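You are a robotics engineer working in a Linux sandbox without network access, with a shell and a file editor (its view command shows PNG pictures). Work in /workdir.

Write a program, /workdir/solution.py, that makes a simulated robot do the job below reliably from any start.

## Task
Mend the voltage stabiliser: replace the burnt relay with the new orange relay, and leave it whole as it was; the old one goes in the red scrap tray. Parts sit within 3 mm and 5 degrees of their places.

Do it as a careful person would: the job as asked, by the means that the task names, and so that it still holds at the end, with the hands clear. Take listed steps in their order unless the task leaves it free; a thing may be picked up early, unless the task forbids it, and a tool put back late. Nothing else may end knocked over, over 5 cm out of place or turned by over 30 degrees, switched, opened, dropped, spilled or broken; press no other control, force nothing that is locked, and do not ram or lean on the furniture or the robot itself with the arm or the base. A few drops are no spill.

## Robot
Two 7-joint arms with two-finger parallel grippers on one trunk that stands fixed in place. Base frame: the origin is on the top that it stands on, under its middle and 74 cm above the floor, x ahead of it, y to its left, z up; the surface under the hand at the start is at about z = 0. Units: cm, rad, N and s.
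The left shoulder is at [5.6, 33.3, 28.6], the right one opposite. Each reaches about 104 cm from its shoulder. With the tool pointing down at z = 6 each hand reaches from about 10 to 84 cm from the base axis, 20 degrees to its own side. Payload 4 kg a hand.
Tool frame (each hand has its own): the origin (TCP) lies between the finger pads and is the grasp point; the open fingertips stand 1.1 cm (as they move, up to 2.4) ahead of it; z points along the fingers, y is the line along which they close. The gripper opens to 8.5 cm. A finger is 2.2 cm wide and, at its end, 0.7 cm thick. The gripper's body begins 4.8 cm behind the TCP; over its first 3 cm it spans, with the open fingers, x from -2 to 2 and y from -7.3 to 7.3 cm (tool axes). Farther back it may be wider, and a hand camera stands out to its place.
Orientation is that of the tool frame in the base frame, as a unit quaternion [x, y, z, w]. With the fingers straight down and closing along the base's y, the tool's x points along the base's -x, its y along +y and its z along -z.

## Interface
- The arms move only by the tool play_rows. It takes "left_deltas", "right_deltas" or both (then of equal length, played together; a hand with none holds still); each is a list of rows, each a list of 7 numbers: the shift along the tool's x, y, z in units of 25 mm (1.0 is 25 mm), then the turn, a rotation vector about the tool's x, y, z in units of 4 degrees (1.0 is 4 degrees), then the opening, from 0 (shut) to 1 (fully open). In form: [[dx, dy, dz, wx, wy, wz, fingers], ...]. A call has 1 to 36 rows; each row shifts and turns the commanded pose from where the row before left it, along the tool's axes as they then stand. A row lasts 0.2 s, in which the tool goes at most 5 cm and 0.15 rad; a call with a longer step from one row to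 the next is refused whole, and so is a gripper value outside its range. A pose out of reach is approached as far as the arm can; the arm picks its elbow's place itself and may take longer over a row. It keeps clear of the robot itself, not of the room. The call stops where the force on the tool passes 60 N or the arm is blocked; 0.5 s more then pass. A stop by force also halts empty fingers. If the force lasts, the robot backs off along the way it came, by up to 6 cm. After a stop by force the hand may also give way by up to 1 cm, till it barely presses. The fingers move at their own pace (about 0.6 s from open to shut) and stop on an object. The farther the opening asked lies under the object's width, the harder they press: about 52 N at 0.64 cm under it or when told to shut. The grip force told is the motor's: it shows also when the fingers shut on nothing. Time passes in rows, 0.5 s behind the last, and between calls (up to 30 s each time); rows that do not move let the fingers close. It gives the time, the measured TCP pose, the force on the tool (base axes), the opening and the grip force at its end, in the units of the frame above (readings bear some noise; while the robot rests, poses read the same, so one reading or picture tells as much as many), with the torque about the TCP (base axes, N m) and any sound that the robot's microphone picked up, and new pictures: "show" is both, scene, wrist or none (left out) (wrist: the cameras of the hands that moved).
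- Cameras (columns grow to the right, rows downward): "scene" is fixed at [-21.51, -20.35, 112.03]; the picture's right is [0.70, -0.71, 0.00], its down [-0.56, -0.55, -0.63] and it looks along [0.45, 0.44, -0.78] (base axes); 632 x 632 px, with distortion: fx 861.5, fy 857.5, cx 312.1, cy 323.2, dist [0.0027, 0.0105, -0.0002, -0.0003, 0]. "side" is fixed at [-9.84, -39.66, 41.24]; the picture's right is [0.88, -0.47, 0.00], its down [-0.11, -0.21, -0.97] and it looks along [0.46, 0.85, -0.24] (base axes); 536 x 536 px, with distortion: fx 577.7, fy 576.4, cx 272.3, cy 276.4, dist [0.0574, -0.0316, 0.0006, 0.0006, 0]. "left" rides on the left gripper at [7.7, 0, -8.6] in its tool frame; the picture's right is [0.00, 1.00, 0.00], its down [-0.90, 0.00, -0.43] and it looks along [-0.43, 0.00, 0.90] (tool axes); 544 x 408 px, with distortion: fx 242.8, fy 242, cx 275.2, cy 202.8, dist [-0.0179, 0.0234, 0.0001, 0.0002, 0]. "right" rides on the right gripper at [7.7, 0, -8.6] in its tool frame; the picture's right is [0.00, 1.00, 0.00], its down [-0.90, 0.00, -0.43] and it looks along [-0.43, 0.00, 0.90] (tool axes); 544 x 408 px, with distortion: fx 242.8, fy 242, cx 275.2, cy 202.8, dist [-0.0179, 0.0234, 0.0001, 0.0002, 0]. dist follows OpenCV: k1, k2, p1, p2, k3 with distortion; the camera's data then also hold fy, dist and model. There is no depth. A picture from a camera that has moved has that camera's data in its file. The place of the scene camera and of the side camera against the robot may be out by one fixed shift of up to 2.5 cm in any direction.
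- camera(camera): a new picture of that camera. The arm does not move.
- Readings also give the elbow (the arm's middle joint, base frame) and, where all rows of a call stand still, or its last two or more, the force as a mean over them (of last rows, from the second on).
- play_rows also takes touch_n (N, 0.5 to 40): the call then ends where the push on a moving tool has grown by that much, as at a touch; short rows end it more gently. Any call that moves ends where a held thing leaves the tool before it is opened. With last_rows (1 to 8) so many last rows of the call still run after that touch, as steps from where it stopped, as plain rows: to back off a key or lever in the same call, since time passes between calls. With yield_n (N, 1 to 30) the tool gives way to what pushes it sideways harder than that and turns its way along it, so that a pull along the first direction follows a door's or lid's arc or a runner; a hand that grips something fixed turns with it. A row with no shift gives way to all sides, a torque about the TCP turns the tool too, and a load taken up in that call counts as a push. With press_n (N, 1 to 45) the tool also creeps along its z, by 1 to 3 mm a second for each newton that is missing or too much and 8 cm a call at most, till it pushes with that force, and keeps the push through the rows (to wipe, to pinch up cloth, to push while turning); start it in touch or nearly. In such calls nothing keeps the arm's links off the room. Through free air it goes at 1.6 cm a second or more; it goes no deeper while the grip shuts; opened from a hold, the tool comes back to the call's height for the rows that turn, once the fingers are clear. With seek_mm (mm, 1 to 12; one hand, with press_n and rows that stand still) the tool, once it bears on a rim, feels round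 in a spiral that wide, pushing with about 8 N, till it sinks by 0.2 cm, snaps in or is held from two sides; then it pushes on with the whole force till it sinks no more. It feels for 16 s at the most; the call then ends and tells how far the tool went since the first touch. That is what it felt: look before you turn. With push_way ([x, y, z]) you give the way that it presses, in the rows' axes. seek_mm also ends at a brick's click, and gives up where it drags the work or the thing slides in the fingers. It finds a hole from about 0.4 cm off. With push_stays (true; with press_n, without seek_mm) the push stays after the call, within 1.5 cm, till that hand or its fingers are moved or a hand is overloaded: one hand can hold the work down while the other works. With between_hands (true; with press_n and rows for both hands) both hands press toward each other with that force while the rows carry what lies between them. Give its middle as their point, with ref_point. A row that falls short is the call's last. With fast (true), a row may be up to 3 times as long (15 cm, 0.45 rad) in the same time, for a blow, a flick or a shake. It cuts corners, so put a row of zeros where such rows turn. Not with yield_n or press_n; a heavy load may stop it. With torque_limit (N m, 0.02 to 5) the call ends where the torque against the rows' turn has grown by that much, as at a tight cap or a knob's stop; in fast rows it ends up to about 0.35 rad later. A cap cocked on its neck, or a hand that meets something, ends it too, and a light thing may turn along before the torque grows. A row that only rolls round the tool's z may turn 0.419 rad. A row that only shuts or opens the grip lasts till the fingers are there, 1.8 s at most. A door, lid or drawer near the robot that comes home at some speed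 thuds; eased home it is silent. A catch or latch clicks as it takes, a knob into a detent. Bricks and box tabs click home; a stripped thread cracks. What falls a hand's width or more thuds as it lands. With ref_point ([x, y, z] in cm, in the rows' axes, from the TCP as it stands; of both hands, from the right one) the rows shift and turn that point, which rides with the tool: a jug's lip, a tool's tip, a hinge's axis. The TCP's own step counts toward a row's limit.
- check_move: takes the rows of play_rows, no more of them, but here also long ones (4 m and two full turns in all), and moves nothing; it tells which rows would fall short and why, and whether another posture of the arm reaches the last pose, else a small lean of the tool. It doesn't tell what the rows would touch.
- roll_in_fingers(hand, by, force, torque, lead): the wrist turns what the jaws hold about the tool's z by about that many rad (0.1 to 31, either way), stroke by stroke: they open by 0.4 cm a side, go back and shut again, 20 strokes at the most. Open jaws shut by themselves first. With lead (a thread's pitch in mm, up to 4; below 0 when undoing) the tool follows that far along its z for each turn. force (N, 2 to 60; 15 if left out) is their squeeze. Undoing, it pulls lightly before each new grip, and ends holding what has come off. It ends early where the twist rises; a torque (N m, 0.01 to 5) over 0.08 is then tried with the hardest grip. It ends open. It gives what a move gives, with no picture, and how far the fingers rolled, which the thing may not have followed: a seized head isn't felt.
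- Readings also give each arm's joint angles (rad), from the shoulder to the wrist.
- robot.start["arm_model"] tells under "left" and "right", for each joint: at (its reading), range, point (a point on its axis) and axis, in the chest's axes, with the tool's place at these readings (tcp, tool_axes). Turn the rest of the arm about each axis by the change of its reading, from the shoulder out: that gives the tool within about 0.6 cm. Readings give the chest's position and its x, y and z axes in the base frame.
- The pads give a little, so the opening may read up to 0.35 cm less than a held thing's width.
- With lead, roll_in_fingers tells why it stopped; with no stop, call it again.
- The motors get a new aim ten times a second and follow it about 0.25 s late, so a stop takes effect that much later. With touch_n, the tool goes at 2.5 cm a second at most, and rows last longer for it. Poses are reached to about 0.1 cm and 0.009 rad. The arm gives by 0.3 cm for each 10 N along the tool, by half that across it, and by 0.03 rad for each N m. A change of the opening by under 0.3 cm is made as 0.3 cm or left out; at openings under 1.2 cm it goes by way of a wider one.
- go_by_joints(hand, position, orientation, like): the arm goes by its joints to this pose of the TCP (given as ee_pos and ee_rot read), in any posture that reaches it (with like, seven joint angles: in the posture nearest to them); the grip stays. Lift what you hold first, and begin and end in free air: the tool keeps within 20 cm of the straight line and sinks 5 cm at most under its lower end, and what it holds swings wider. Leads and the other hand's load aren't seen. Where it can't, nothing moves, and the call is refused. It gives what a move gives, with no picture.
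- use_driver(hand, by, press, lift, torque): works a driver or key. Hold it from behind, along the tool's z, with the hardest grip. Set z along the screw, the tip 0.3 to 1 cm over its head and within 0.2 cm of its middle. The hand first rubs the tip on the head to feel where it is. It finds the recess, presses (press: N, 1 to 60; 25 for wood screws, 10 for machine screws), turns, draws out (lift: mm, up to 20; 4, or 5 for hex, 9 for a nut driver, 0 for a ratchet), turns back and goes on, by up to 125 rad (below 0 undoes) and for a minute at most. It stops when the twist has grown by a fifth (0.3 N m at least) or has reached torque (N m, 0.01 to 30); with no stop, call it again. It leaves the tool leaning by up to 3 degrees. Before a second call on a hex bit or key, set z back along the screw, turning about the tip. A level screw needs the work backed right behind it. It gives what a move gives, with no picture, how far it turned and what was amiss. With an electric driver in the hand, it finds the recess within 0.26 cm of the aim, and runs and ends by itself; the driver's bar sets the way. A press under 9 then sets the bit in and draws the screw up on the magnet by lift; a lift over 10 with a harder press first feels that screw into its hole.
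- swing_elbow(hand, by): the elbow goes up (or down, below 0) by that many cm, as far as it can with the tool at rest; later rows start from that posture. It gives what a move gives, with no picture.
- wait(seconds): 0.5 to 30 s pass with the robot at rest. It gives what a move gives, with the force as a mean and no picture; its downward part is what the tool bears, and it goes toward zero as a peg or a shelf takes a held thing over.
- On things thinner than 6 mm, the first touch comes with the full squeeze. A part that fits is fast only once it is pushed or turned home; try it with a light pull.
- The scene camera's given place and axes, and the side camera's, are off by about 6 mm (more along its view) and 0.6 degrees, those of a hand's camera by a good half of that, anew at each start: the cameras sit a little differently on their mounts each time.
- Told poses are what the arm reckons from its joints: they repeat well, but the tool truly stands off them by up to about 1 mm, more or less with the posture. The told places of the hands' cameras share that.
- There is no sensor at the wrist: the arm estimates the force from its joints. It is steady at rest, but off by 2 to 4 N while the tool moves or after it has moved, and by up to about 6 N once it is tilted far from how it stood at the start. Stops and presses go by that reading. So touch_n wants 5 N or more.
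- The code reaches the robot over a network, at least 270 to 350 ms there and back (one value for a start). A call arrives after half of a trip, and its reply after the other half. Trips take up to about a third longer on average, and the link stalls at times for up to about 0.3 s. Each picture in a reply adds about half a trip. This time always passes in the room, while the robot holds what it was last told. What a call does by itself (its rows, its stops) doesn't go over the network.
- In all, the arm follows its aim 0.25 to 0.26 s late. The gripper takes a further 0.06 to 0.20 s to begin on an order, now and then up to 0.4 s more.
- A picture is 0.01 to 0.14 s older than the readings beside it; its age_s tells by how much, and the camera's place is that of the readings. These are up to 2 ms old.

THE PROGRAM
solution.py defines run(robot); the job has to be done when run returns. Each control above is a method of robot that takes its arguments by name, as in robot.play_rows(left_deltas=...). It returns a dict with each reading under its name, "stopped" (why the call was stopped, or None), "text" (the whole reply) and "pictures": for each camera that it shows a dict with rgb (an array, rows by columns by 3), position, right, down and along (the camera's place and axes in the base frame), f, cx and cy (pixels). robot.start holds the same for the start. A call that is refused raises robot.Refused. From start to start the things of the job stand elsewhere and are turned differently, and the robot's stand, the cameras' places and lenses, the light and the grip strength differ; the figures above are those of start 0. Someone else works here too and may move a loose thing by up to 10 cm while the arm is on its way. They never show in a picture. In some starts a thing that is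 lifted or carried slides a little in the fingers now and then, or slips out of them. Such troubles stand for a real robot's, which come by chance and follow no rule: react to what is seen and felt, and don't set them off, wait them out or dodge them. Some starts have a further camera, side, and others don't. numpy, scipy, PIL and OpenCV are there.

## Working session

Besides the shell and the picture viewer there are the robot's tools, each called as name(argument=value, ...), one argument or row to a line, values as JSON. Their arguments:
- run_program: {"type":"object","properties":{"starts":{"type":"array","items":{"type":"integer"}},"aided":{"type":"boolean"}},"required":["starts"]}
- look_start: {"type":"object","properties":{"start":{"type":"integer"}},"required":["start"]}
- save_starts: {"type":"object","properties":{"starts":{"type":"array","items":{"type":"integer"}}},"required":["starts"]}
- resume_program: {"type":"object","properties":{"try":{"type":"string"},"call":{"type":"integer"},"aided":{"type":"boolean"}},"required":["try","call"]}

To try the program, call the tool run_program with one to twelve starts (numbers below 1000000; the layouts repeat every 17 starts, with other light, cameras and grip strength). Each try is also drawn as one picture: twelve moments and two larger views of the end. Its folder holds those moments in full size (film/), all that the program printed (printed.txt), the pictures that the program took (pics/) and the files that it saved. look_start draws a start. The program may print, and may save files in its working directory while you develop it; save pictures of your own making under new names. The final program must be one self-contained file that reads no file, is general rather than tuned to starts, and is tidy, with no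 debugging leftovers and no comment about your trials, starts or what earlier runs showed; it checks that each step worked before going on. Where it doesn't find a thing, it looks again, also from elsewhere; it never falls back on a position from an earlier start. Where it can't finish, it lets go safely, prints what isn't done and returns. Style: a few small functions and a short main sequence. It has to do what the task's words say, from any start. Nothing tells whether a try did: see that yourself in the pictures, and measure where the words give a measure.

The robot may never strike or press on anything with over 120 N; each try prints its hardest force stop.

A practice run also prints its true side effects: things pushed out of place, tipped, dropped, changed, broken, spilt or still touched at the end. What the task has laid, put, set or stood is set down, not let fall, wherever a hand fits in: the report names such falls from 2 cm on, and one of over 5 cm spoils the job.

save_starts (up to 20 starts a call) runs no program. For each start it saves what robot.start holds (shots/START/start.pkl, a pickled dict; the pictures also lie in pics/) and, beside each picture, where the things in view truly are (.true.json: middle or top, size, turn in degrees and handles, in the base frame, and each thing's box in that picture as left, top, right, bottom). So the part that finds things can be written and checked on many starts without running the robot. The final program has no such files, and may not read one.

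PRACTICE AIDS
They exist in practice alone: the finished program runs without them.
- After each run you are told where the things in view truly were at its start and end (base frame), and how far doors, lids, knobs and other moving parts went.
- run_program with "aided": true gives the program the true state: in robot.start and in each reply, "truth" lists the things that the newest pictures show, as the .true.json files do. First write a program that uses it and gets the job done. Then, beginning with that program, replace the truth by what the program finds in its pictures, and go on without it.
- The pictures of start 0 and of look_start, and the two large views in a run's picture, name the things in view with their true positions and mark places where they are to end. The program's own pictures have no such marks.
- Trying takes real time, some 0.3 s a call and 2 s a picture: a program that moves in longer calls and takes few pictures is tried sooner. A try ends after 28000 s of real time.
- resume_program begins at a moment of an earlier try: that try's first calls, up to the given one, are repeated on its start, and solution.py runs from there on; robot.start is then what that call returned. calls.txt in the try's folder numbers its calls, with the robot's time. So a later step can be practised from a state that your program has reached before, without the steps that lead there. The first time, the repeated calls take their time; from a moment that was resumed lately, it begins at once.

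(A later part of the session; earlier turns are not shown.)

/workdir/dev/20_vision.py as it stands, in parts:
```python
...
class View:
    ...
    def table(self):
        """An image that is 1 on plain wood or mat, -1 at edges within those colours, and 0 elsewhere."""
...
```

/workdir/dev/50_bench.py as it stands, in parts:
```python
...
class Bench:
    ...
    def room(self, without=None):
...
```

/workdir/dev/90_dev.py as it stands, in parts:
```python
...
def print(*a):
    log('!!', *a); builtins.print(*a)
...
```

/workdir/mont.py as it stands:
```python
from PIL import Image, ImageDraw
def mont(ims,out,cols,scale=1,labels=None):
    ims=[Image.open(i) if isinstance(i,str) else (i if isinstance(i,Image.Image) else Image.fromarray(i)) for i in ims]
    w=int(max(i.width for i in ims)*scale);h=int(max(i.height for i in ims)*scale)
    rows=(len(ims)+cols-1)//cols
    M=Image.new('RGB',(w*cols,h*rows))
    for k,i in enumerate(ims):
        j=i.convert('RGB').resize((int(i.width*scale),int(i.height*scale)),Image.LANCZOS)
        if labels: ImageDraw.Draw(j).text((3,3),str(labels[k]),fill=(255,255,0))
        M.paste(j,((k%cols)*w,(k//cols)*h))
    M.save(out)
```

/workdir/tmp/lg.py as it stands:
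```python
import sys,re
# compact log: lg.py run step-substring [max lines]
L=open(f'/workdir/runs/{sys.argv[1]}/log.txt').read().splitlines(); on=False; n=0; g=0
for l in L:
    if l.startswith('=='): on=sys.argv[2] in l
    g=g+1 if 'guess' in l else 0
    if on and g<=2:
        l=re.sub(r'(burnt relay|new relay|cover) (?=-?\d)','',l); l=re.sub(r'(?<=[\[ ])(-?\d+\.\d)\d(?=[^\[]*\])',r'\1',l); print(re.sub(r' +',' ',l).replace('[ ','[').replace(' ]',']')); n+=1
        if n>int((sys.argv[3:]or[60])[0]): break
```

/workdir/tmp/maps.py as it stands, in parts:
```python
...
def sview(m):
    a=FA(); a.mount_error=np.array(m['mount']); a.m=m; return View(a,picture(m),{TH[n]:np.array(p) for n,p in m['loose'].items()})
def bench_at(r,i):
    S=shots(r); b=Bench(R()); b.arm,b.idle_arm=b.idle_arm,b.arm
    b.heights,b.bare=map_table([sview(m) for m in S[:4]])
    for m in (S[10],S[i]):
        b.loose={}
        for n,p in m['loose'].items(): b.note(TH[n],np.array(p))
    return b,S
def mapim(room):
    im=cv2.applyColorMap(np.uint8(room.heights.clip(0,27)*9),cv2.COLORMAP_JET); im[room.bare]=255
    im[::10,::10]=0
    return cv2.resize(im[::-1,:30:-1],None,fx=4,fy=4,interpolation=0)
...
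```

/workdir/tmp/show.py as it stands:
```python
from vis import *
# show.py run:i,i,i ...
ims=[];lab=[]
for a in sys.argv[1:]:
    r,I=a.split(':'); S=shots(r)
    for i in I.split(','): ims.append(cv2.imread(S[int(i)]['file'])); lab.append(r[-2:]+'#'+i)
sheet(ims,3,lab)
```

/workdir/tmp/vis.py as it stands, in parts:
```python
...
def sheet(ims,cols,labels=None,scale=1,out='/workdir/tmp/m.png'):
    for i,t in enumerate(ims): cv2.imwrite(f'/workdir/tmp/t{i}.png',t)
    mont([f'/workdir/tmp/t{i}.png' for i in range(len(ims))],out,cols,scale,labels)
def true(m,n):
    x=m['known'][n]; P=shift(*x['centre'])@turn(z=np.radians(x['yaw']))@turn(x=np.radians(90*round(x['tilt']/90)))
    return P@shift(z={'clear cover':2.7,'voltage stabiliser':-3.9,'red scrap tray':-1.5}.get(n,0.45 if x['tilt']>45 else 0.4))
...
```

run_program(
  starts=[40,41,42,43,44,45,46,47,48],
  aided=true,
)

```text
start 40: the program ran to its end; ended at 326 s after 132 calls; force stops 0; side effects: none; picture: runs/039_start40/film.png
truly, at the start (base frame, cm): voltage stabiliser middle [20.0, 14.3, 3.9], turned -92.0 degrees; orange relay middle [20.1, 19.3, 9.1], turned 88.0 degrees; orange relay middle [19.8, 9.4, 9.1], turned 88.0 degrees; orange relay middle [33.2, 1.0, 1.2], turned -55.0 degrees; clear cover middle [20.0, 14.3, 10.8], turned -92.0 degrees; burnt relay middle [20.0, 14.3, 9.1], turned 88.0 degrees; red scrap tray top [23.3, 35.0, 0.4], turned 90.0 degrees; leaflet middle [49.4, 11.2, 13.3], turned -96.0 degrees; yellow banana plug middle [35.7, 53.2, 0.6], turned 90.0 degrees; orange pack cover middle [41.3, -20.5, 6.6], turned -90.0 degrees; yellow banana plug middle [35.7, 58.4, 0.6], turned 90.0 degrees; yellow banana lead middle [23.5, 55.8, 0.3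]; red scrap tray middle [23.3, 35.0, 1.5], turned -90.0 degrees; black banana plug middle [35.7, 65.2, 0.6], turned 90.0 degrees; relay block middle [21.8, -1.0, 0.8], turned -90.0 degrees; black banana plug middle [35.7, 70.4, 0.6], turned 90.0 degrees
truly, at the end (base frame, cm): voltage stabiliser middle [20.0, 14.4, 3.9], turned -92.0 degrees; orange relay middle [20.1, 19.3, 9.1], turned 88.0 degrees; orange relay middle [19.8, 9.4, 9.1], turned 88.0 degrees; orange relay middle [20.0, 14.3, 9.1], turned 88.0 degrees; clear cover middle [20.0, 14.4, 10.8], turned -92.0 degrees; burnt relay middle [23.2, 35.0, 2.6], turned 150.0 degrees; red scrap tray top [23.3, 35.0, 0.4], turned 90.0 degrees; relay block middle [21.8, -1.0, 0.8], turned -90.0 degrees; red scrap tray middle [23.3, 35.0, 1.5], turned -90.0 degrees; teal cell middle [26.6, -50.8, 3.8], turned -60.0 degrees; leaflet middle [49.4, 11.2, 13.3], turned -96.0 degrees; blue spacer middle [32.3, -37.5, 1.5], turned 90.0 degrees; teal cell middle [22.0, -50.8, 3.8], turned 160.0 degrees; teal cell middle [26.6, -55.0, 3.8], turned 80.0 degrees; fuse block middle [34.8, -43.7, 0.7], turned -90.0 degrees; black thumb nut middle [38.3, -38.0, 0.8], turned 90.0 degrees
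The stabiliser is mended.

start 41: the program ran to its end; ended at 870 s after 325 calls; force stops 0; side effects: none; picture: runs/039_start41/film.png
truly, at the start (base frame, cm): voltage stabiliser middle [14.6, 15.6, 3.9], turned -79.0 degrees; orange relay middle [13.7, 20.5, 9.1], turned 101.0 degrees; orange relay middle [15.6, 10.7, 9.1], turned 101.0 degrees; orange relay middle [35.4, 28.1, 1.2], turned -99.0 degrees; clear cover middle [14.6, 15.6, 10.8], turned -79.0 degrees; burnt relay middle [14.6, 15.6, 9.1], turned 101.0 degrees; red scrap tray top [23.3, 35.0, 0.4], turned 90.0 degrees; leaflet middle [51.6, 19.0, 13.3], turned -86.0 degrees; orange pack cover middle [41.3, -20.5, 6.6], turned -90.0 degrees; yellow banana plug middle [35.7, 53.2, 0.6], turned 90.0 degrees; relay block middle [21.8, -1.0, 0.8], turned -90.0 degrees; yellow banana plug middle [35.7, 58.4, 0.6], turned 90.0 degrees; black banana plug middle [35.7, 65.2, 0.6], turned 90.0 degrees; cell holder middle [31.3, -20.5, 0.9], turned -90.0 degrees; wiring chart middle [59.9, 73.8, 13.3], turned -90.0 degrees; yellow banana lead middle [23.4, 55.8, 0.3]
truly, at the end (base frame, cm): voltage stabiliser middle [14.6, 15.6, 3.9], turned -79.0 degrees; orange relay middle [13.7, 20.5, 9.1], turned 101.0 degrees; orange relay middle [15.6, 10.7, 9.1], turned 101.0 degrees; orange relay middle [35.4, 28.1, 1.2], turned -99.0 degrees; clear cover middle [14.6, 15.6, 10.8], turned -79.0 degrees; burnt relay middle [14.6, 15.6, 9.1], turned 101.0 degrees; red scrap tray top [23.3, 35.0, 0.4], turned 90.0 degrees; relay block middle [21.8, -1.0, 0.8], turned -90.0 degrees; red scrap tray middle [23.3, 35.0, 1.5], turned -90.0 degrees; yellow banana plug middle [35.7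, 53.2, 0.6], turned 90.0 degrees; yellow banana plug middle [35.7, 58.4, 0.6], turned 90.0 degrees; leaflet middle [51.6, 19.0, 13.3], turned -86.0 degrees; yellow banana lead middle [23.4, 55.8, 0.3]; cell holder middle [21.8, -20.5, 0.9], turned -90.0 degrees; black banana plug middle [35.7, 65.2, 0.6], turned 90.0 degrees
Trouble: the stabiliser was not found.
Trouble: the scrap tray was not found.
Trouble: the scrap tray was not found.
Trouble: the scrap tray was not found.
Trouble: the scrap tray was not found.
Trouble: the scrap tray was not found.
Trouble: the scrap tray was not found.
Trouble: the scrap tray was not found.
Trouble: the scrap tray was not found.
Trouble: the scrap tray was not found.
Not done: find the stabiliser, the tray and the new relay; stand the new relay on its pins; take the cover off; find the burnt relay; put the burnt relay in the scrap tray; plug the new relay in; put the cover back.

start 42: the program ran to its end; ended at 467 s after 190 calls; force stops 0; side effects: none; picture: runs/039_start42/film.png
truly, at the start (base frame, cm): voltage stabiliser middle [22.1, 35.3, 3.9], turned -96.0 degrees; orange relay middle [22.6, 40.3, 9.1], turned 84.0 degrees; orange relay middle [21.6, 30.3, 9.1], turned 84.0 degrees; orange relay middle [29.9, 21.2, 1.2], turned -10.0 degrees; clear cover middle [22.1, 35.3, 10.8], turned -96.0 degrees; burnt relay middle [22.1, 35.3, 9.1], turned 84.0 degrees; red scrap tray top [23.3, 55.0, 0.4], turned 90.0 degrees; orange pack cover middle [41.3, -0.5, 6.6], turned -90.0 degrees; cell holder middle [31.3, -0.5, 0.9], turned -90.0 degrees; leaflet middle [50.5, 36.0, 13.3], turned -81.0 degrees; black thumb nut middle [38.3, -12.5, 0.8], turned 90.0 degrees; blue spacer middle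 [32.3, -12.5, 1.5], turned 90.0 degrees; cell holder middle [21.8, -0.5, 0.9], turned -90.0 degrees; blue spacer middle [32.3, -17.5, 1.5], turned 90.0 degrees; black thumb nut middle [38.3, -18.0, 0.8], turned 90.0 degrees; leaflet middle [58.2, -17.5, 13.3], turned -90.0 degrees
truly, at the end (base frame, cm): voltage stabiliser middle [22.1, 35.3, 3.9], turned -96.0 degrees; orange relay middle [22.6, 40.3, 9.1], turned 84.0 degrees; orange relay middle [21.6, 30.3, 9.1], turned 84.0 degrees; orange relay middle [22.1, 35.3, 9.1], turned 84.0 degrees; clear cover middle [22.1, 35.3, 10.8], turned -96.0 degrees; burnt relay middle [23.2, 54.9, 2.6], turned -29.0 degrees; red scrap tray top [23.3, 55.0, 0.4], turned 90.0 degrees; relay block middle [21.8, 19.0, 0.8], turned -90.0 degrees; red scrap tray middle [23.3, 55.0, 1.5], turned -90.0 degrees; teal cell middle [26.6, -39.2, 3.8], turned 10.0 degrees; leaflet middle [50.5, 36.0, 13.3], turned -81.0 degrees; teal cell middle [26.6, -35.0, 3.8], turned 80.0 degrees; teal cell middle [26.6, -30.8, 3.8], turned -60.0 degrees; teal cell middle [22.0, -35.0, 3.8], turned 90.0 degrees; green contact board middle [36.0, -35.0, 2.1], turned -90.0 degrees; teal cell middle [22.0, -30.8, 3.8], turned 160.0 degrees
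Trouble: the new relay did not go between the fingers.
The stabiliser is mended.

start 43: the program ran to its end; ended at 426 s after 171 calls; force stops 0; side effects: none; picture: runs/039_start43/film.png
truly, at the start (base frame, cm): voltage stabiliser middle [27.6, 36.4, 3.9], turned -57.0 degrees; orange relay middle [24.8, 40.5, 9.1], turned 123.0 degrees; orange relay middle [30.3, 32.2, 9.1], turned 123.0 degrees; orange relay middle [29.2, 19.2, 1.2], turned -16.0 degrees; clear cover middle [27.6, 36.4, 10.8], turned -57.0 degrees; burnt relay middle [27.6, 36.4, 9.1], turned 123.0 degrees; red scrap tray top [23.3, 55.0, 0.4], turned 90.0 degrees; leaflet middle [53.2, 36.0, 13.3], turned -87.0 degrees; orange pack cover middle [41.3, -0.5, 6.6], turned -90.0 degrees; cell holder middle [31.3, -0.5, 0.9], turned -90.0 degrees; leaflet middle [58.2, -17.5, 13.3], turned -90.0 degrees; red scrap tray middle [23.3, 55.0, 1.5], turned -90.0 degrees; black thumb nut middle [38.3, -12.5, 0.8], turned 90.0 degrees; blue spacer middle [32.3, -12.5, 1.5], turned 90.0 degrees; cell holder middle [21.8, -0.5, 0.9], turned -90.0 degrees; relay block middle [21.8, 19.0, 0.8], turned -90.0 degrees
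truly, at the end (base frame, cm): voltage stabiliser middle [27.6, 36.4, 3.9], turned -57.0 degrees; orange relay middle [24.8, 40.5, 9.1], turned 123.0 degrees; orange relay middle [30.3, 32.2, 9.1], turned 123.0 degrees; orange relay middle [27.6, 36.4, 9.1], turned 123.0 degrees; clear cover middle [27.6, 36.4, 10.8], turned -57.0 degrees; burnt relay middle [23.4, 55.1, 2.6], turned 120.0 degrees; red scrap tray top [23.3, 55.0, 0.4], turned 90.0 degrees; leaflet middle [53.2, 36.0, 13.3], turned -87.0 degrees; relay block middle [21.8, 19.0, 0.8], turned -90.0 degrees; teal cell middle [26.6, -39.2, 3.8], turned 10.0 degrees; red scrap tray middle [23.3, 55.0, 1.5], turned -90.0 degrees; teal cell middle [26.6, -35.0, 3.8], turned 80.0 degrees; teal cell middle [26.6, -30.8, 3.8], turned -60.0 degrees; teal cell middle [22.0, -35.0, 3.8], turned 90.0 degrees; green contact board middle [36.0, -35.0, 2.1], turned -90.0 degrees; teal cell middle [22.0, -30.8, 3.8], turned 160.0 degrees
Trouble: the new relay is not where it was.
The stabiliser is mended.

start 44: the program ran to its end; ended at 948 s after 344 calls; force stops 0; side effects: none; picture: runs/039_start44/film.png
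truly, at the start (base frame, cm): voltage stabiliser middle [34.9, 22.6, 3.9], turned -94.0 degrees; orange relay middle [35.3, 27.6, 9.1], turned 86.0 degrees; orange relay middle [34.6, 17.7, 9.1], turned 86.0 degrees; orange relay middle [34.2, -0.4, 1.2], turned -86.0 degrees; clear cover middle [34.9, 22.6, 10.8], turned -94.0 degrees; burnt relay middle [34.9, 22.6, 9.1], turned 86.0 degrees; red scrap tray top [28.3, 40.0, 0.4], turned 90.0 degrees; red scrap tray middle [28.3, 40.0, 1.5], turned -90.0 degrees; leaflet middle [57.7, 24.4, 13.3], turned -86.0 degrees; yellow banana plug middle [40.7, 58.2, 0.6], turned 90.0 degrees; relay block middle [26.8, 4.0, 0.8], turned -90.0 degrees; orange pack cover middle [46.3, -15.5, 6.6], turned -90.0 degrees; yellow banana lead middle [28.5, 60.8, 0.3]; yellow banana plug middle [40.7, 63.4, 0.6], turned 90.0 degrees; cell holder middle [36.3, -15.5, 0.9], turned -90.0 degrees; cell holder middle [26.8, -15.5, 0.9], turned -90.0 degrees
truly, at the end (base frame, cm): voltage stabiliser middle [34.9, 22.6, 3.9], turned -94.0 degrees; orange relay middle [35.3, 27.6, 9.1], turned 86.0 degrees; orange relay middle [34.6, 17.7, 9.1], turned 86.0 degrees; orange relay middle [34.9, 22.6, 9.1], turned 86.0 degrees; clear cover middle [34.9, 22.6, 10.8], turned -94.0 degrees; burnt relay middle [28.2, 40.0, 2.6], turned 61.0 degrees; red scrap tray top [28.3, 40.0, 0.4], turned 90.0 degrees; leaflet middle [57.7, 24.4, 13.3], turned -86.0 degrees; teal cell middle [31.6, -45.8, 3.8], turned -60.0 degrees; teal cell middle [27.0, -45.8, 3.8], turned 160.0 degrees; red scrap tray middle [28.3, 40.0, 1.5], turned -90.0 degrees; teal cell middle [31.6, -50.0, 3.8], turned 80.0 degrees; relay block middle [26.8, 4.0, 0.8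], turned -90.0 degrees; teal cell middle [27.0, -50.0, 3.8], turned 90.0 degrees; teal cell middle [31.6, -54.2, 3.8], turned 10.0 degrees; blue spacer middle [37.3, -32.5, 1.5], turned 90.0 degrees
Trouble: the scrap tray was not found.
Trouble: the scrap tray was not found.
Trouble: the new relay did not go between the fingers.
Trouble: the new relay did not go between the fingers.
Trouble: the new relay did not go between the fingers.
Trouble: the new relay did not go between the fingers.
Trouble: the new relay was not found.
The stabiliser is mended.

start 45: the program ran to its end; ended at 824 s after 337 calls; force stops 0; side effects: none; picture: runs/039_start45/film.png
truly, at the start (base frame, cm): voltage stabiliser middle [20.0, 27.8, 3.9], turned -98.0 degrees; orange relay middle [20.7, 32.7, 9.1], turned 82.0 degrees; orange relay middle [19.3, 22.8, 9.1], turned 82.0 degrees; orange relay middle [32.5, 17.5, 1.2], turned -2.0 degrees; clear cover middle [20.0, 27.8, 10.8], turned -98.0 degrees; burnt relay middle [20.0, 27.8, 9.1], turned 82.0 degrees; red scrap tray top [23.3, 45.0, 0.4], turned 90.0 degrees; red scrap tray middle [23.3, 45.0, 1.5], turned -90.0 degrees; yellow banana plug middle [35.7, 63.2, 0.6], turned 90.0 degrees; orange pack cover middle [41.3, -10.5, 6.6], turned -90.0 degrees; leaflet middle [49.3, 26.4, 13.3], turned -97.0 degrees; yellow banana plug middle [35.7, 68.4, 0.6], turned 90.0 degrees; yellow banana lead middle [23.5, 65.8, 0.3]; relay block middle [21.8, 9.0, 0.8], turned -90.0 degrees; black banana plug middle [35.7, 75.2, 0.6], turned 90.0 degrees
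truly, at the end (base frame, cm): voltage stabiliser middle [20.0, 27.8, 3.9], turned -98.0 degrees; orange relay middle [20.7, 32.7, 9.1], turned 82.0 degrees; orange relay middle [19.3, 22.8, 9.1], turned 82.0 degrees; orange relay middle [34.0, 4.0, 2.2], turned 105.0 degrees; clear cover middle [20.0, 27.8, 10.8], turned -98.0 degrees; burnt relay middle [23.7, 45.2, 2.6], turned -179.0 degrees; red scrap tray top [23.3, 45.0, 0.4], turned 90.0 degrees; relay block middle [21.8, 9.0, 0.8], turned -90.0 degrees; teal cell middle [26.6, -40.8, 3.8], turned -60.0 degrees; red scrap tray middle [23.3, 45.0, 1.5], turned -90.0 degrees; teal cell middle [26.6, -45.0, 3.8], turned 80.0 degrees; teal cell middle [26.6, -49.2, 3.8], turned 10.0 degrees; teal cell middle [22.0, -40.8, 3.8], turned 160.0 degrees; leaflet middle [49.3, 26.4, 13.3], turned -97.0 degrees; teal cell middle [22.0, -45.0, 3.8], turned 90.0 degrees; green contact board middle [36.0, -45.0, 2.1], turned -90.0 degrees
Trouble: the new relay did not go between the fingers.
Trouble: the new relay did not go between the fingers.
Trouble: the new relay did not go between the fingers.
Trouble: the new relay did not go between the fingers.
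Trouble: the new relay did not go between the fingers.
Trouble: the new relay did not go between the fingers.
Trouble: the new relay did not go between the fingers.
Trouble: the new relay did not go between the fingers.
Trouble: the new relay did not go between the fingers.
Trouble: the new relay did not go between the fingers.
Not done: plug the new relay in.

start 46: the program ran to its end; ended at 371 s after 148 calls; force stops 0; side effects: none; picture: runs/039_start46/film.png
truly, at the start (base frame, cm): voltage stabiliser middle [32.6, 36.1, 3.9], turned -65.0 degrees; orange relay middle [30.4, 40.6, 9.1], turned 115.0 degrees; orange relay middle [34.7, 31.5, 9.1], turned 115.0 degrees; orange relay middle [18.7, 26.1, 1.2], turned 119.0 degrees; clear cover middle [32.6, 36.1, 10.8], turned -65.0 degrees; burnt relay middle [32.6, 36.1, 9.1], turned 115.0 degrees; red scrap tray top [28.3, 55.0, 0.4], turned 90.0 degrees; orange pack cover middle [46.3, -0.5, 6.6], turned -90.0 degrees; cell holder middle [36.3, -0.5, 0.9], turned -90.0 degrees; cell holder middle [26.8, -0.5, 0.9], turned -90.0 degrees; blue spacer middle [37.3, -12.5, 1.5], turned 90.0 degrees; black thumb nut middle [43.3, -12.5, 0.8], turned 90.0 degrees; blue spacer middle [37.3, -17.5, 1.5], turned 90.0 degrees; black thumb nut middle [43.3, -18.0, 0.8], turned 90.0 degrees; battery pack base middle [28.3, -17.5, 4.4], turned -90.0 degrees; relay block middle [26.8, 19.0, 0.8], turned -90.0 degrees
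truly, at the end (base frame, cm): voltage stabiliser middle [32.6, 36.1, 3.9], turned -65.0 degrees; orange relay middle [30.4, 40.6, 9.1], turned 115.0 degrees; orange relay middle [34.7, 31.5, 9.1], turned 115.0 degrees; orange relay middle [32.6, 36.1, 9.1], turned 115.0 degrees; clear cover middle [32.6, 36.1, 10.8], turned -65.0 degrees; burnt relay middle [28.4, 55.2, 2.6], turned 120.0 degrees; red scrap tray top [28.3, 55.0, 0.4], turned 90.0 degrees; leaflet middle [55.0, 30.2, 13.3], turned -93.0 degrees; teal cell middle [31.6, -39.2, 3.8], turned 10.0 degrees; relay block middle [26.8, 19.0, 0.8], turned -90.0 degrees; teal cell middle [31.6, -35.0, 3.8], turned 80.0 degrees; red scrap tray middle [28.3, 55.0, 1.5], turned -90.0 degrees; teal cell middle [27.0, -35.0, 3.8], turned 90.0 degrees; teal cell middle [31.6, -30.8, 3.8], turned -60.0 degrees; teal cell middle [27.0, -30.8, 3.8], turned 160.0 degrees; cell block middle [29.3, -35.0, 1.2], turned -90.0 degrees
The stabiliser is mended.

start 47: the program ran to its end; ended at 533 s after 212 calls; force stops 0; side effects: none; picture: runs/039_start47/film.png
truly, at the start (base frame, cm): voltage stabiliser middle [28.6, 27.0, 3.9], turned -72.0 degrees; orange relay middle [27.0, 31.8, 9.1], turned 108.0 degrees; orange relay middle [30.1, 22.3, 9.1], turned 108.0 degrees; orange relay middle [0.9, 21.4, 1.2], turned 159.0 degrees; clear cover middle [28.6, 27.0, 10.8], turned -72.0 degrees; burnt relay middle [28.6, 27.0, 9.1], turned 108.0 degrees; red scrap tray top [23.3, 45.0, 0.4], turned 90.0 degrees; orange pack cover middle [41.3, -10.5, 6.6], turned -90.0 degrees; leaflet middle [53.2, 25.1, 13.3], turned -93.0 degrees; relay block middle [21.8, 9.0, 0.8], turned -90.0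 degrees; cell holder middle [31.3, -10.5, 0.9], turned -90.0 degrees; red scrap tray middle [23.3, 45.0, 1.5], turned -90.0 degrees; cell holder middle [21.8, -10.5, 0.9], turned -90.0 degrees; yellow banana plug middle [35.7, 63.2, 0.6], turned 90.0 degrees; blue spacer middle [32.3, -22.5, 1.5], turned 90.0 degrees; black thumb nut middle [38.3, -22.5, 0.8], turned 90.0 degrees
truly, at the end (base frame, cm): voltage stabiliser middle [28.6, 27.0, 3.9], turned -72.0 degrees; orange relay middle [27.0, 31.8, 9.1], turned 108.0 degrees; orange relay middle [30.1, 22.3, 9.1], turned 108.0 degrees; orange relay middle [28.6, 27.0, 9.1], turned 108.0 degrees; clear cover middle [28.6, 27.0, 10.8], turned -72.0 degrees; burnt relay middle [23.2, 45.0, 2.6], turned 150.0 degrees; red scrap tray top [23.3, 45.0, 0.4], turned 90.0 degrees; leaflet middle [53.2, 25.1, 13.3], turned -93.0 degrees; teal cell middle [26.6, -40.8, 3.8], turned -60.0 degrees; red scrap tray middle [23.3, 45.0, 1.5], turned -90.0 degrees; teal cell middle [26.6, -45.0, 3.8], turned 80.0 degrees; relay block middle [21.8, 9.0, 0.8], turned -90.0 degrees; teal cell middle [26.6, -49.2, 3.8], turned 10.0 degrees; teal cell middle [22.0, -40.8, 3.8], turned 160.0 degrees; teal cell middle [22.0, -45.0, 3.8], turned 90.0 degrees; green contact board middle [36.0, -45.0, 2.1], turned -90.0 degrees
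Trouble: the new relay has left the fingers.
Trouble: the new relay has left the fingers.
The stabiliser is mended.

start 48: the program ran to its end; ended at 393 s after 161 calls; force stops 0; side effects: none; picture: runs/039_start48/film.png
truly, at the start (base frame, cm): voltage stabiliser middle [18.6, 20.0, 3.9], turned -92.0 degrees; orange relay middle [18.8, 25.0, 9.1], turned 88.0 degrees; orange relay middle [18.5, 15.0, 9.1], turned 88.0 degrees; orange relay middle [12.5, -1.9, 1.2], turned -81.0 degrees; clear cover middle [18.6, 20.0, 10.8], turned -92.0 degrees; burnt relay middle [18.6, 20.0, 9.1], turned 88.0 degrees; red scrap tray top [37.9, 31.0, 0.4], turned 4.0 degrees; yellow banana plug middle [40.7, 58.2, 0.6], turned 90.0 degrees; relay block middle [26.8, 4.0, 0.8], turned -90.0 degrees; orange pack cover middle [46.3, -15.5, 6.6], turned -90.0 degrees; red scrap tray middle [37.9, 31.0, 1.5], turned -176.0 degrees; yellow banana plug middle [40.7, 63.4, 0.6], turned 90.0 degrees; leaflet middle [59.3, 23.3, 13.3], turned -100.0 degrees; yellow banana lead middle [28.5, 60.8, 0.3]; black banana plug middle [40.7, 70.2, 0.6], turned 90.0 degrees; cell holder middle [36.3, -15.5, 0.9], turned -90.0 degrees
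truly, at the end (base frame, cm): voltage stabiliser middle [18.6, 20.0, 3.9], turned -92.0 degrees; orange relay middle [18.8, 25.0, 9.1], turned 88.0 degrees; orange relay middle [18.5, 15.0, 9.1], turned 88.0 degrees; orange relay middle [18.6, 20.0, 9.1], turned 88.0 degrees; clear cover middle [18.6, 20.0, 10.8], turned -91.0 degrees; burnt relay middle [37.7, 30.9, 2.6], turned 154.0 degrees; red scrap tray top [37.9, 31.0, 0.4], turned 3.0 degrees; relay block middle [26.8, 4.0, 0.8], turned -90.0 degrees; teal cell middle [31.6, -45.8, 3.8], turned -60.0 degrees; teal cell middle [27.0, -45.8, 3.8], turned 160.0 degrees; teal cell middle [31.6, -50.0, 3.8], turned 80.0 degrees; teal cell middle [27.0, -50.0, 3.8], turned 90.0 degrees; teal cell middle [31.6, -54.2, 3.8], turned 10.0 degrees; red scrap tray middle [37.9, 31.0, 1.5], turned -177.0 degrees; blue spacer middle [37.3, -32.5, 1.5], turned 90.0 degrees; cell block middle [29.3, -50.0, 1.2], turned -90.0 degrees
Trouble: the new relay has left the fingers.
The stabiliser is mended.
```

```bash
cd /workdir && python tmp/sum.py 39 | cut -c1-200 | awk '!s[$0]++'; python tmp/lg.py 039_start45 'fit new' 16 | grep -v guess; python tmp/lg.py 039_start41 'look' 22
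```

```text
039_start40 grips [24, 10, 14, 12, 3] sets 3
039_start41 grips [] sets 0 
     [look_around stabiliser] !! Trouble: the stabiliser was not found. 
     inspect#17 scrap tray 0.22 [ 18.56 -55.36   0.   -19.7 ] 
     inspect#19 scrap tray 0.17 [ 17.49 -61.33   0.    30.1 ] 
     inspect#21 scrap tray 0.21 [ 17.01 -52.98   1.21  10.6 ] 
     [look_around stabiliser] !! Trouble: the scrap tray was not found. 
     inspect#27 scrap tray 0.29 [ 19.67 -54.7    0.   -89.9 ] 
     inspect#29 scrap tray 0.23 [ 18.23 -57.02   0.    60.6 ] 
     inspect#31 scrap tray 0.24 [ 27.43 -83.99   0.    89.8 ] 
     inspect#37 scrap tray 0.25 [ 20.46 -55.09  -2.75 -90.  ] 
     inspect#39 scrap tray 0.21 [ 19.91 -61.04   0.   -87.6 ] 
     inspect#41 scrap tray 0.16 [-22.9  -36.57   0.   -72.  ] 
     inspect#47 scrap tray 0.2 [ 17.79 -55.29  -0.    23.6 ]
039_start42 grips [35, 18, 26, 13, 5, 17, 17, 3] sets 5 
     [stand_on_table new] !! Trouble: the new relay did not go between the fingers.
039_start43 grips [48, 13, 27, 5, 19, 19, 2] sets 4 
     check#13 new relay 0.01 [ 9.43  2.24  0.   -3.3 ] 
     [stand_on_table new] !! Trouble: the new relay is not where it was. 
     held#36 cover 0 [ 0.1  -0.12  0.67  0.1 ] 
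     held#37 cover 0 [ 0.08 -0.11  0.64 -0.5 ]
039_start44 grips [19, 26, 26, 36, 29, 5, 12, 18, 2] sets 3 
     inspect#5 stabiliser 0.61 [0.55 2.82 0.   0.8 ] 
     inspect#7 stabiliser 0.68 [0.28 0.83 0.   1.  ] 
     inspect#9 scrap tray 0.4 [ 0.34  0.62 -0.45  1.5 ] 
     inspect#11 scrap tray 0.31 [ 1.62  0.61 -0.27  0.4 ] 
     inspect#17 scrap tray 0.54 [-0.63  0.75  0.    0.9 ] 
     inspect#19 scrap tray 0.35 [-0.34  0.8   0.73  1.1 ] 
     inspect#25 scrap tray 0.66 [0.17 0.83 0.   1.6 ] 
     inspect#27 new relay 0.44 [-0.07  0.23 -1.41  0.4 ] 
     check#28 new relay 0.39 [ 0.61  0.07 -1.41  1.5 ] 
     [stand_on_table new] !! Trouble: the new relay did not go between the fingers. 
     inspect#33 new relay 0.45 [ 0.18  0.27 -1.53  3.  ] 
     inspect#35 new relay 0.46 [-0.06  0.44 -1.3  -1.2 ]
039_start45 grips [26, 7, 19, 23, 38, 39, 41, 39, 38, 39, 39, 39, 38, 3] sets 3 
     [fit new] !! Trouble: the new relay did not go between the fingers. 
     [fit cover] !! Not done: plug the new relay in.
039_start46 grips [47, 14, 7, 15, 16, 3] sets 4 
     held#26 new relay 0 [0.01 0.02 0.46 0.1 ] 
     held#27 new relay 0 [-0.02 -0.01  0.4   0.1 ]
039_start47 grips [98, 40, 28, 18, 12, 21, 22, 3] sets 4 
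     [stand_on_table new] !! Trouble: the new relay has left the fingers. 
     inspect#23 new relay 0.66 [ -0.12   0.16  -0.2  -90.  ] 
     check#24 new relay 0.73 [ -0.21   0.11  -0.2  -88.9 ] 
     check#26 new relay 0.65 [ -0.26  -0.02  -0.2  -89.8 ] 
     check#27 new relay 0.56 [-0.48 -0.41 -0.2  88.1 ] 
     held#36 burnt relay 0 [-0.04  0.03  0.41  0.1 ] 
     held#44 cover 0 [-0.01 -0.1   0.51  0.2 ] 
     held#45 cover 0 [-0.02 -0.05  0.48  0.1 ]
039_start48 grips [27, 18, 6, 24, 24, 2] sets 3 
     [stand_on_table new] !! Trouble: the new relay has left the fingers.
check cover [0.87 0.88 0.9 ]; check new relay [0.01 0.39 0.47]; check scrap tray [0.67 0.67 0.71]; check stabiliser [0.55 0.62 0.64]; confirm cover [0.63 0.67 0.75]; confirm new relay [0.29 0.35 0.36]
== fit new relay t 247.1 cpu 53
 grip? 22.7 [40.9 -0.8 3.8 2.6 0.5] [20.0 27.8 9.5] [15.1 -0.3 10.7 1.8 0.5]
check #21 0.63 [33.9 3.9 2.6] err [-0.0 -0.0 -0.0] yaw 0.1 tilt 0/0
!! Trouble: the new relay did not go between the fingers.
inspect #26 0.6 [33.9 4.0 2.6] err [-0.0 0.0 -0.0] yaw 0.3 tilt 0/0
 grip? 37.7 [40.8 -0.8 3.8 2.6 0.5] [20.0 27.8 9.5] [15.1 -0.3 10.7 1.8 0.5]
check #27 0.63 [33.9 3.9 2.6] err [-0.1 -0.0 -0.0] yaw 0.3 tilt 0/0
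!! Trouble: the new relay did not go between the fingers.
inspect #32 0.61 [33.9 4.0 2.6] err [-0.0 0.0 -0.0] yaw 0.2 tilt 0/0
 grip? 39.0 [40.8 -0.8 3.8 -0.5 -0.5] [20.0 27.8 9.5] [15.1 -0.3 10.7 -1.3 -0.5]
check #33 0.74 [33.9 4.0 2.6] err [-0.0 0.0 -0.0] yaw 0.5 tilt 0/0
!! Trouble: the new relay did not go between the fingers.
== look_around stabiliser t 0.0 cpu 1
 guess #3 stabiliser 0.43 [15.7 11.3 0.] err [1.1 -4.2 0.] yaw -179.6 tilt 0/0
 guess #3 stabiliser 0.42 [14. 19.9 0.] err [-0.6 4.3 0.] yaw -179.3 tilt 0/0
inspect #5 stabiliser 0.0 None 
inspect #7 stabiliser 0.0 None 
inspect #9 stabiliser 0.0 None 
!! Trouble: the stabiliser was not found.
 guess #13 stabiliser 0.38 [14.7 15.6 0.] err [0.1 0.0 0.] yaw 179.7 tilt 0/0
 guess #13 stabiliser 0.32 [15.5 10.9 0.] err [0.9 -4.6 0.] yaw 179.5 tilt 0/0
 mount [-0.0 0.2 -0.2] [0.2 0.2 -0.3]
inspect #15 stabiliser 0.67 [14.5 15.6 0.] err [-0.0 0.0 0.] yaw -179.9 tilt 0/0
 guess #15 scrap tray 0.47 [42.6 -21.1 0.] err [19.3 -56.1 0.] yaw 90.0 tilt 0/0
 guess #15 scrap tray 0.39 [42.6 -27.5 0.] err [19.3 -62.5 0.] yaw 90.0 tilt 0/0
inspect #17 scrap tray 0.22 [41.8 -20.3 0.] err [18.5 -55.3 0.] yaw 160.3 tilt 0/0
inspect #19 scrap tray 0.17 [40.7 -26.3 0.] err [17.4 -61.3 0.] yaw 30.1 tilt 0/0
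inspect #21 scrap tray 0.21 [40.8 -18.3 1.3] err [17.0 -52.9 1.2] yaw -169.4 tilt 26/0
!! Trouble: the scrap tray was not found.
 guess #25 scrap tray 0.36 [42.8 -19.7 0.] err [19.5 -54.7 0.] yaw 90.8 tilt 0/0
 guess #25 scrap tray 0.23 [44.0 -23.3 0.] err [20.7 -58.3 0.] yaw 165.3 tilt 0/0
inspect #27 scrap tray 0.29 [42.9 -19.7 0.] err [19.6 -54.7 0.] yaw 90.1 tilt 0/0
inspect #29 scrap tray 0.23 [41.5 -22.0 0.] err [18.2 -57.0 0.] yaw -119.4 tilt 0/0
inspect #31 scrap tray 0.24 [50.7 -48.9 0.] err [27.4 -83.9 0.] yaw 89.8 tilt 0/0
!! Trouble: the scrap tray was not found.
```

```bash
cd /workdir && awk '$2==22||$2==34||$2==40' runs/039_start45/joints.txt | grep stopped| cut -c1-150; grep stopped runs/039_start42/joints.txt | head -4| cut -c1-150; cd tmp; python show.py 039_start41:1,2,14 039_start44:2,6,7
```

```text
262.4 22 [40.86 -0.81  6.36  2.64  0.52] [ 1.23  0.92  0.5   1.48 -0.16  1.28 -2.55]  stopped in row 6 (left hand): the force on the tool changed by a
386.7 34 [40.8  -0.81  7.84 -0.49 -0.5 ] [ 0.76  0.88 -0.32  1.47  0.39  1.35  0.09]  stopped in row 4 (left hand): the force on the tool changed by a
442.9 40 [40.82 -0.81  7.92 -0.49 -0.51] [ 0.85  0.86 -0.16  1.47  0.29  1.33  0.17]  stopped in row 5 (left hand): the force on the tool changed by a
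139.9 12 [36.28 -0.49  2.78 -1.35  0.09] [ 0.09  0.68 -0.45  2.14  0.49  0.4   0.94]  stopped in row 22 (left hand): the force on the tool changed by 
167.8 14 [36.54 -0.52  4.33  1.82  0.69] [ 1.14  0.86  0.29  1.84  0.41  0.94 -2.53]  stopped in row 7 (left hand): the force on the tool changed by a
251.5 21 [34.59 -0.39  3.01  1.7   0.17] [ 0.87  0.65  0.46  2.17 -0.25  0.43 -1.56]  stopped in row 22 (left hand): the force on the tool changed by 
295.1 24 [31.71 -0.59  3.6   1.89 -0.79] [-0.19  0.84 -0.1   2.27 -1.11  0.73 -0.1 ]  stopped in row 24 (left hand): the force on the tool changed by 
```

View /workdir/tmp/m.png

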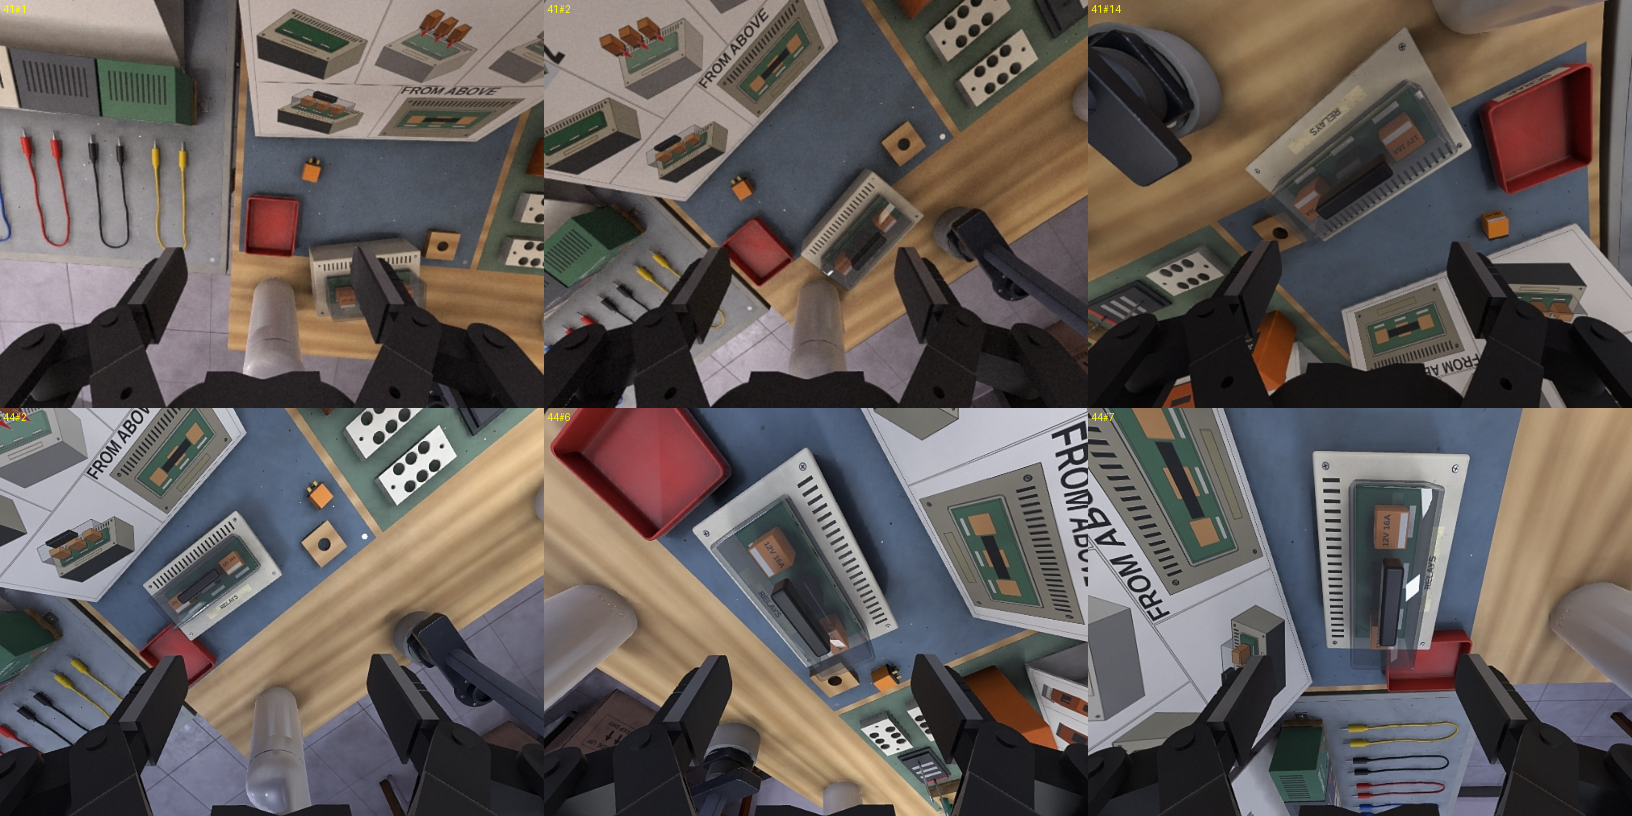

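```bash
cd /workdir/tmp && cat data.py | head -30; cat > dbg.py <<'E'
from maps import *
ims=[]
for r,j in (('039_start41',2),('039_start42',2),('039_start45',2)):
    b,S=bench_at(r,10); v=sview(S[j]); t=v.table(); im=np.uint8(v.rgb[...,::-1]).copy(); im[t>0]=im[t>0]//2+np.uint8((0,100,0)); im[t<0]=(255,0,255)
    ims.append((mapim(b.room()),im))
sheet([a for a,b in ims]+[b for a,b in ims],3)
E
python dbg.py; python - <<'E'
import json,glob
for f in glob.glob('/workdir/shots/11/*scene*.true.json')+glob.glob('/workdir/shots/11/pics/*scene*.true.json'):
    T=json.load(open(f)); T=T if isinstance(T,list) else T.get('things',T)
    for x in T:
        if any(k in x['name'] for k in ('pack','leaflet')): print(x['name'],x.get('centre'),x.get('size'),x.get('yaw'))
E
```

```text
import sys,glob,json,os; sys.path.insert(0,'/workdir')
import numpy as np, cv2
from mont import mont
def shots(r):
    fs=sorted(f for f in glob.glob(f'/workdir/runs/{r}/pics/*.png') if not os.path.basename(f).startswith('000') and ('left' in f or 'right' in f))
    out=[]
    for f,l in zip(fs,open(f'/workdir/runs/{r}/meta.txt')):
        m=json.loads(l); m['file']=f; m['run']=r; m['tool']=np.array(m['tool']); m['i']=len(out); out.append(m)
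    return out
def picture(m):
    p=json.load(open(m['file'][:-3]+'json')); p['rgb']=cv2.imread(m['file'])[...,::-1].copy(); return p
RUNS=[os.path.basename(os.path.dirname(f)) for f in sorted(glob.glob('/workdir/runs/*/meta.txt')) if int(f.split('/')[-2][:3])>=12]
def runs(*n): return [r for r in RUNS if int(r[:3]) in n]
orange pack cover [41.3, -10.5, 6.6] [13.0, 7.0, 13.1] -90.0
leaflet [49.3, 26.4, 13.3] [42.0, 19.3, 26.5] -97.0
```

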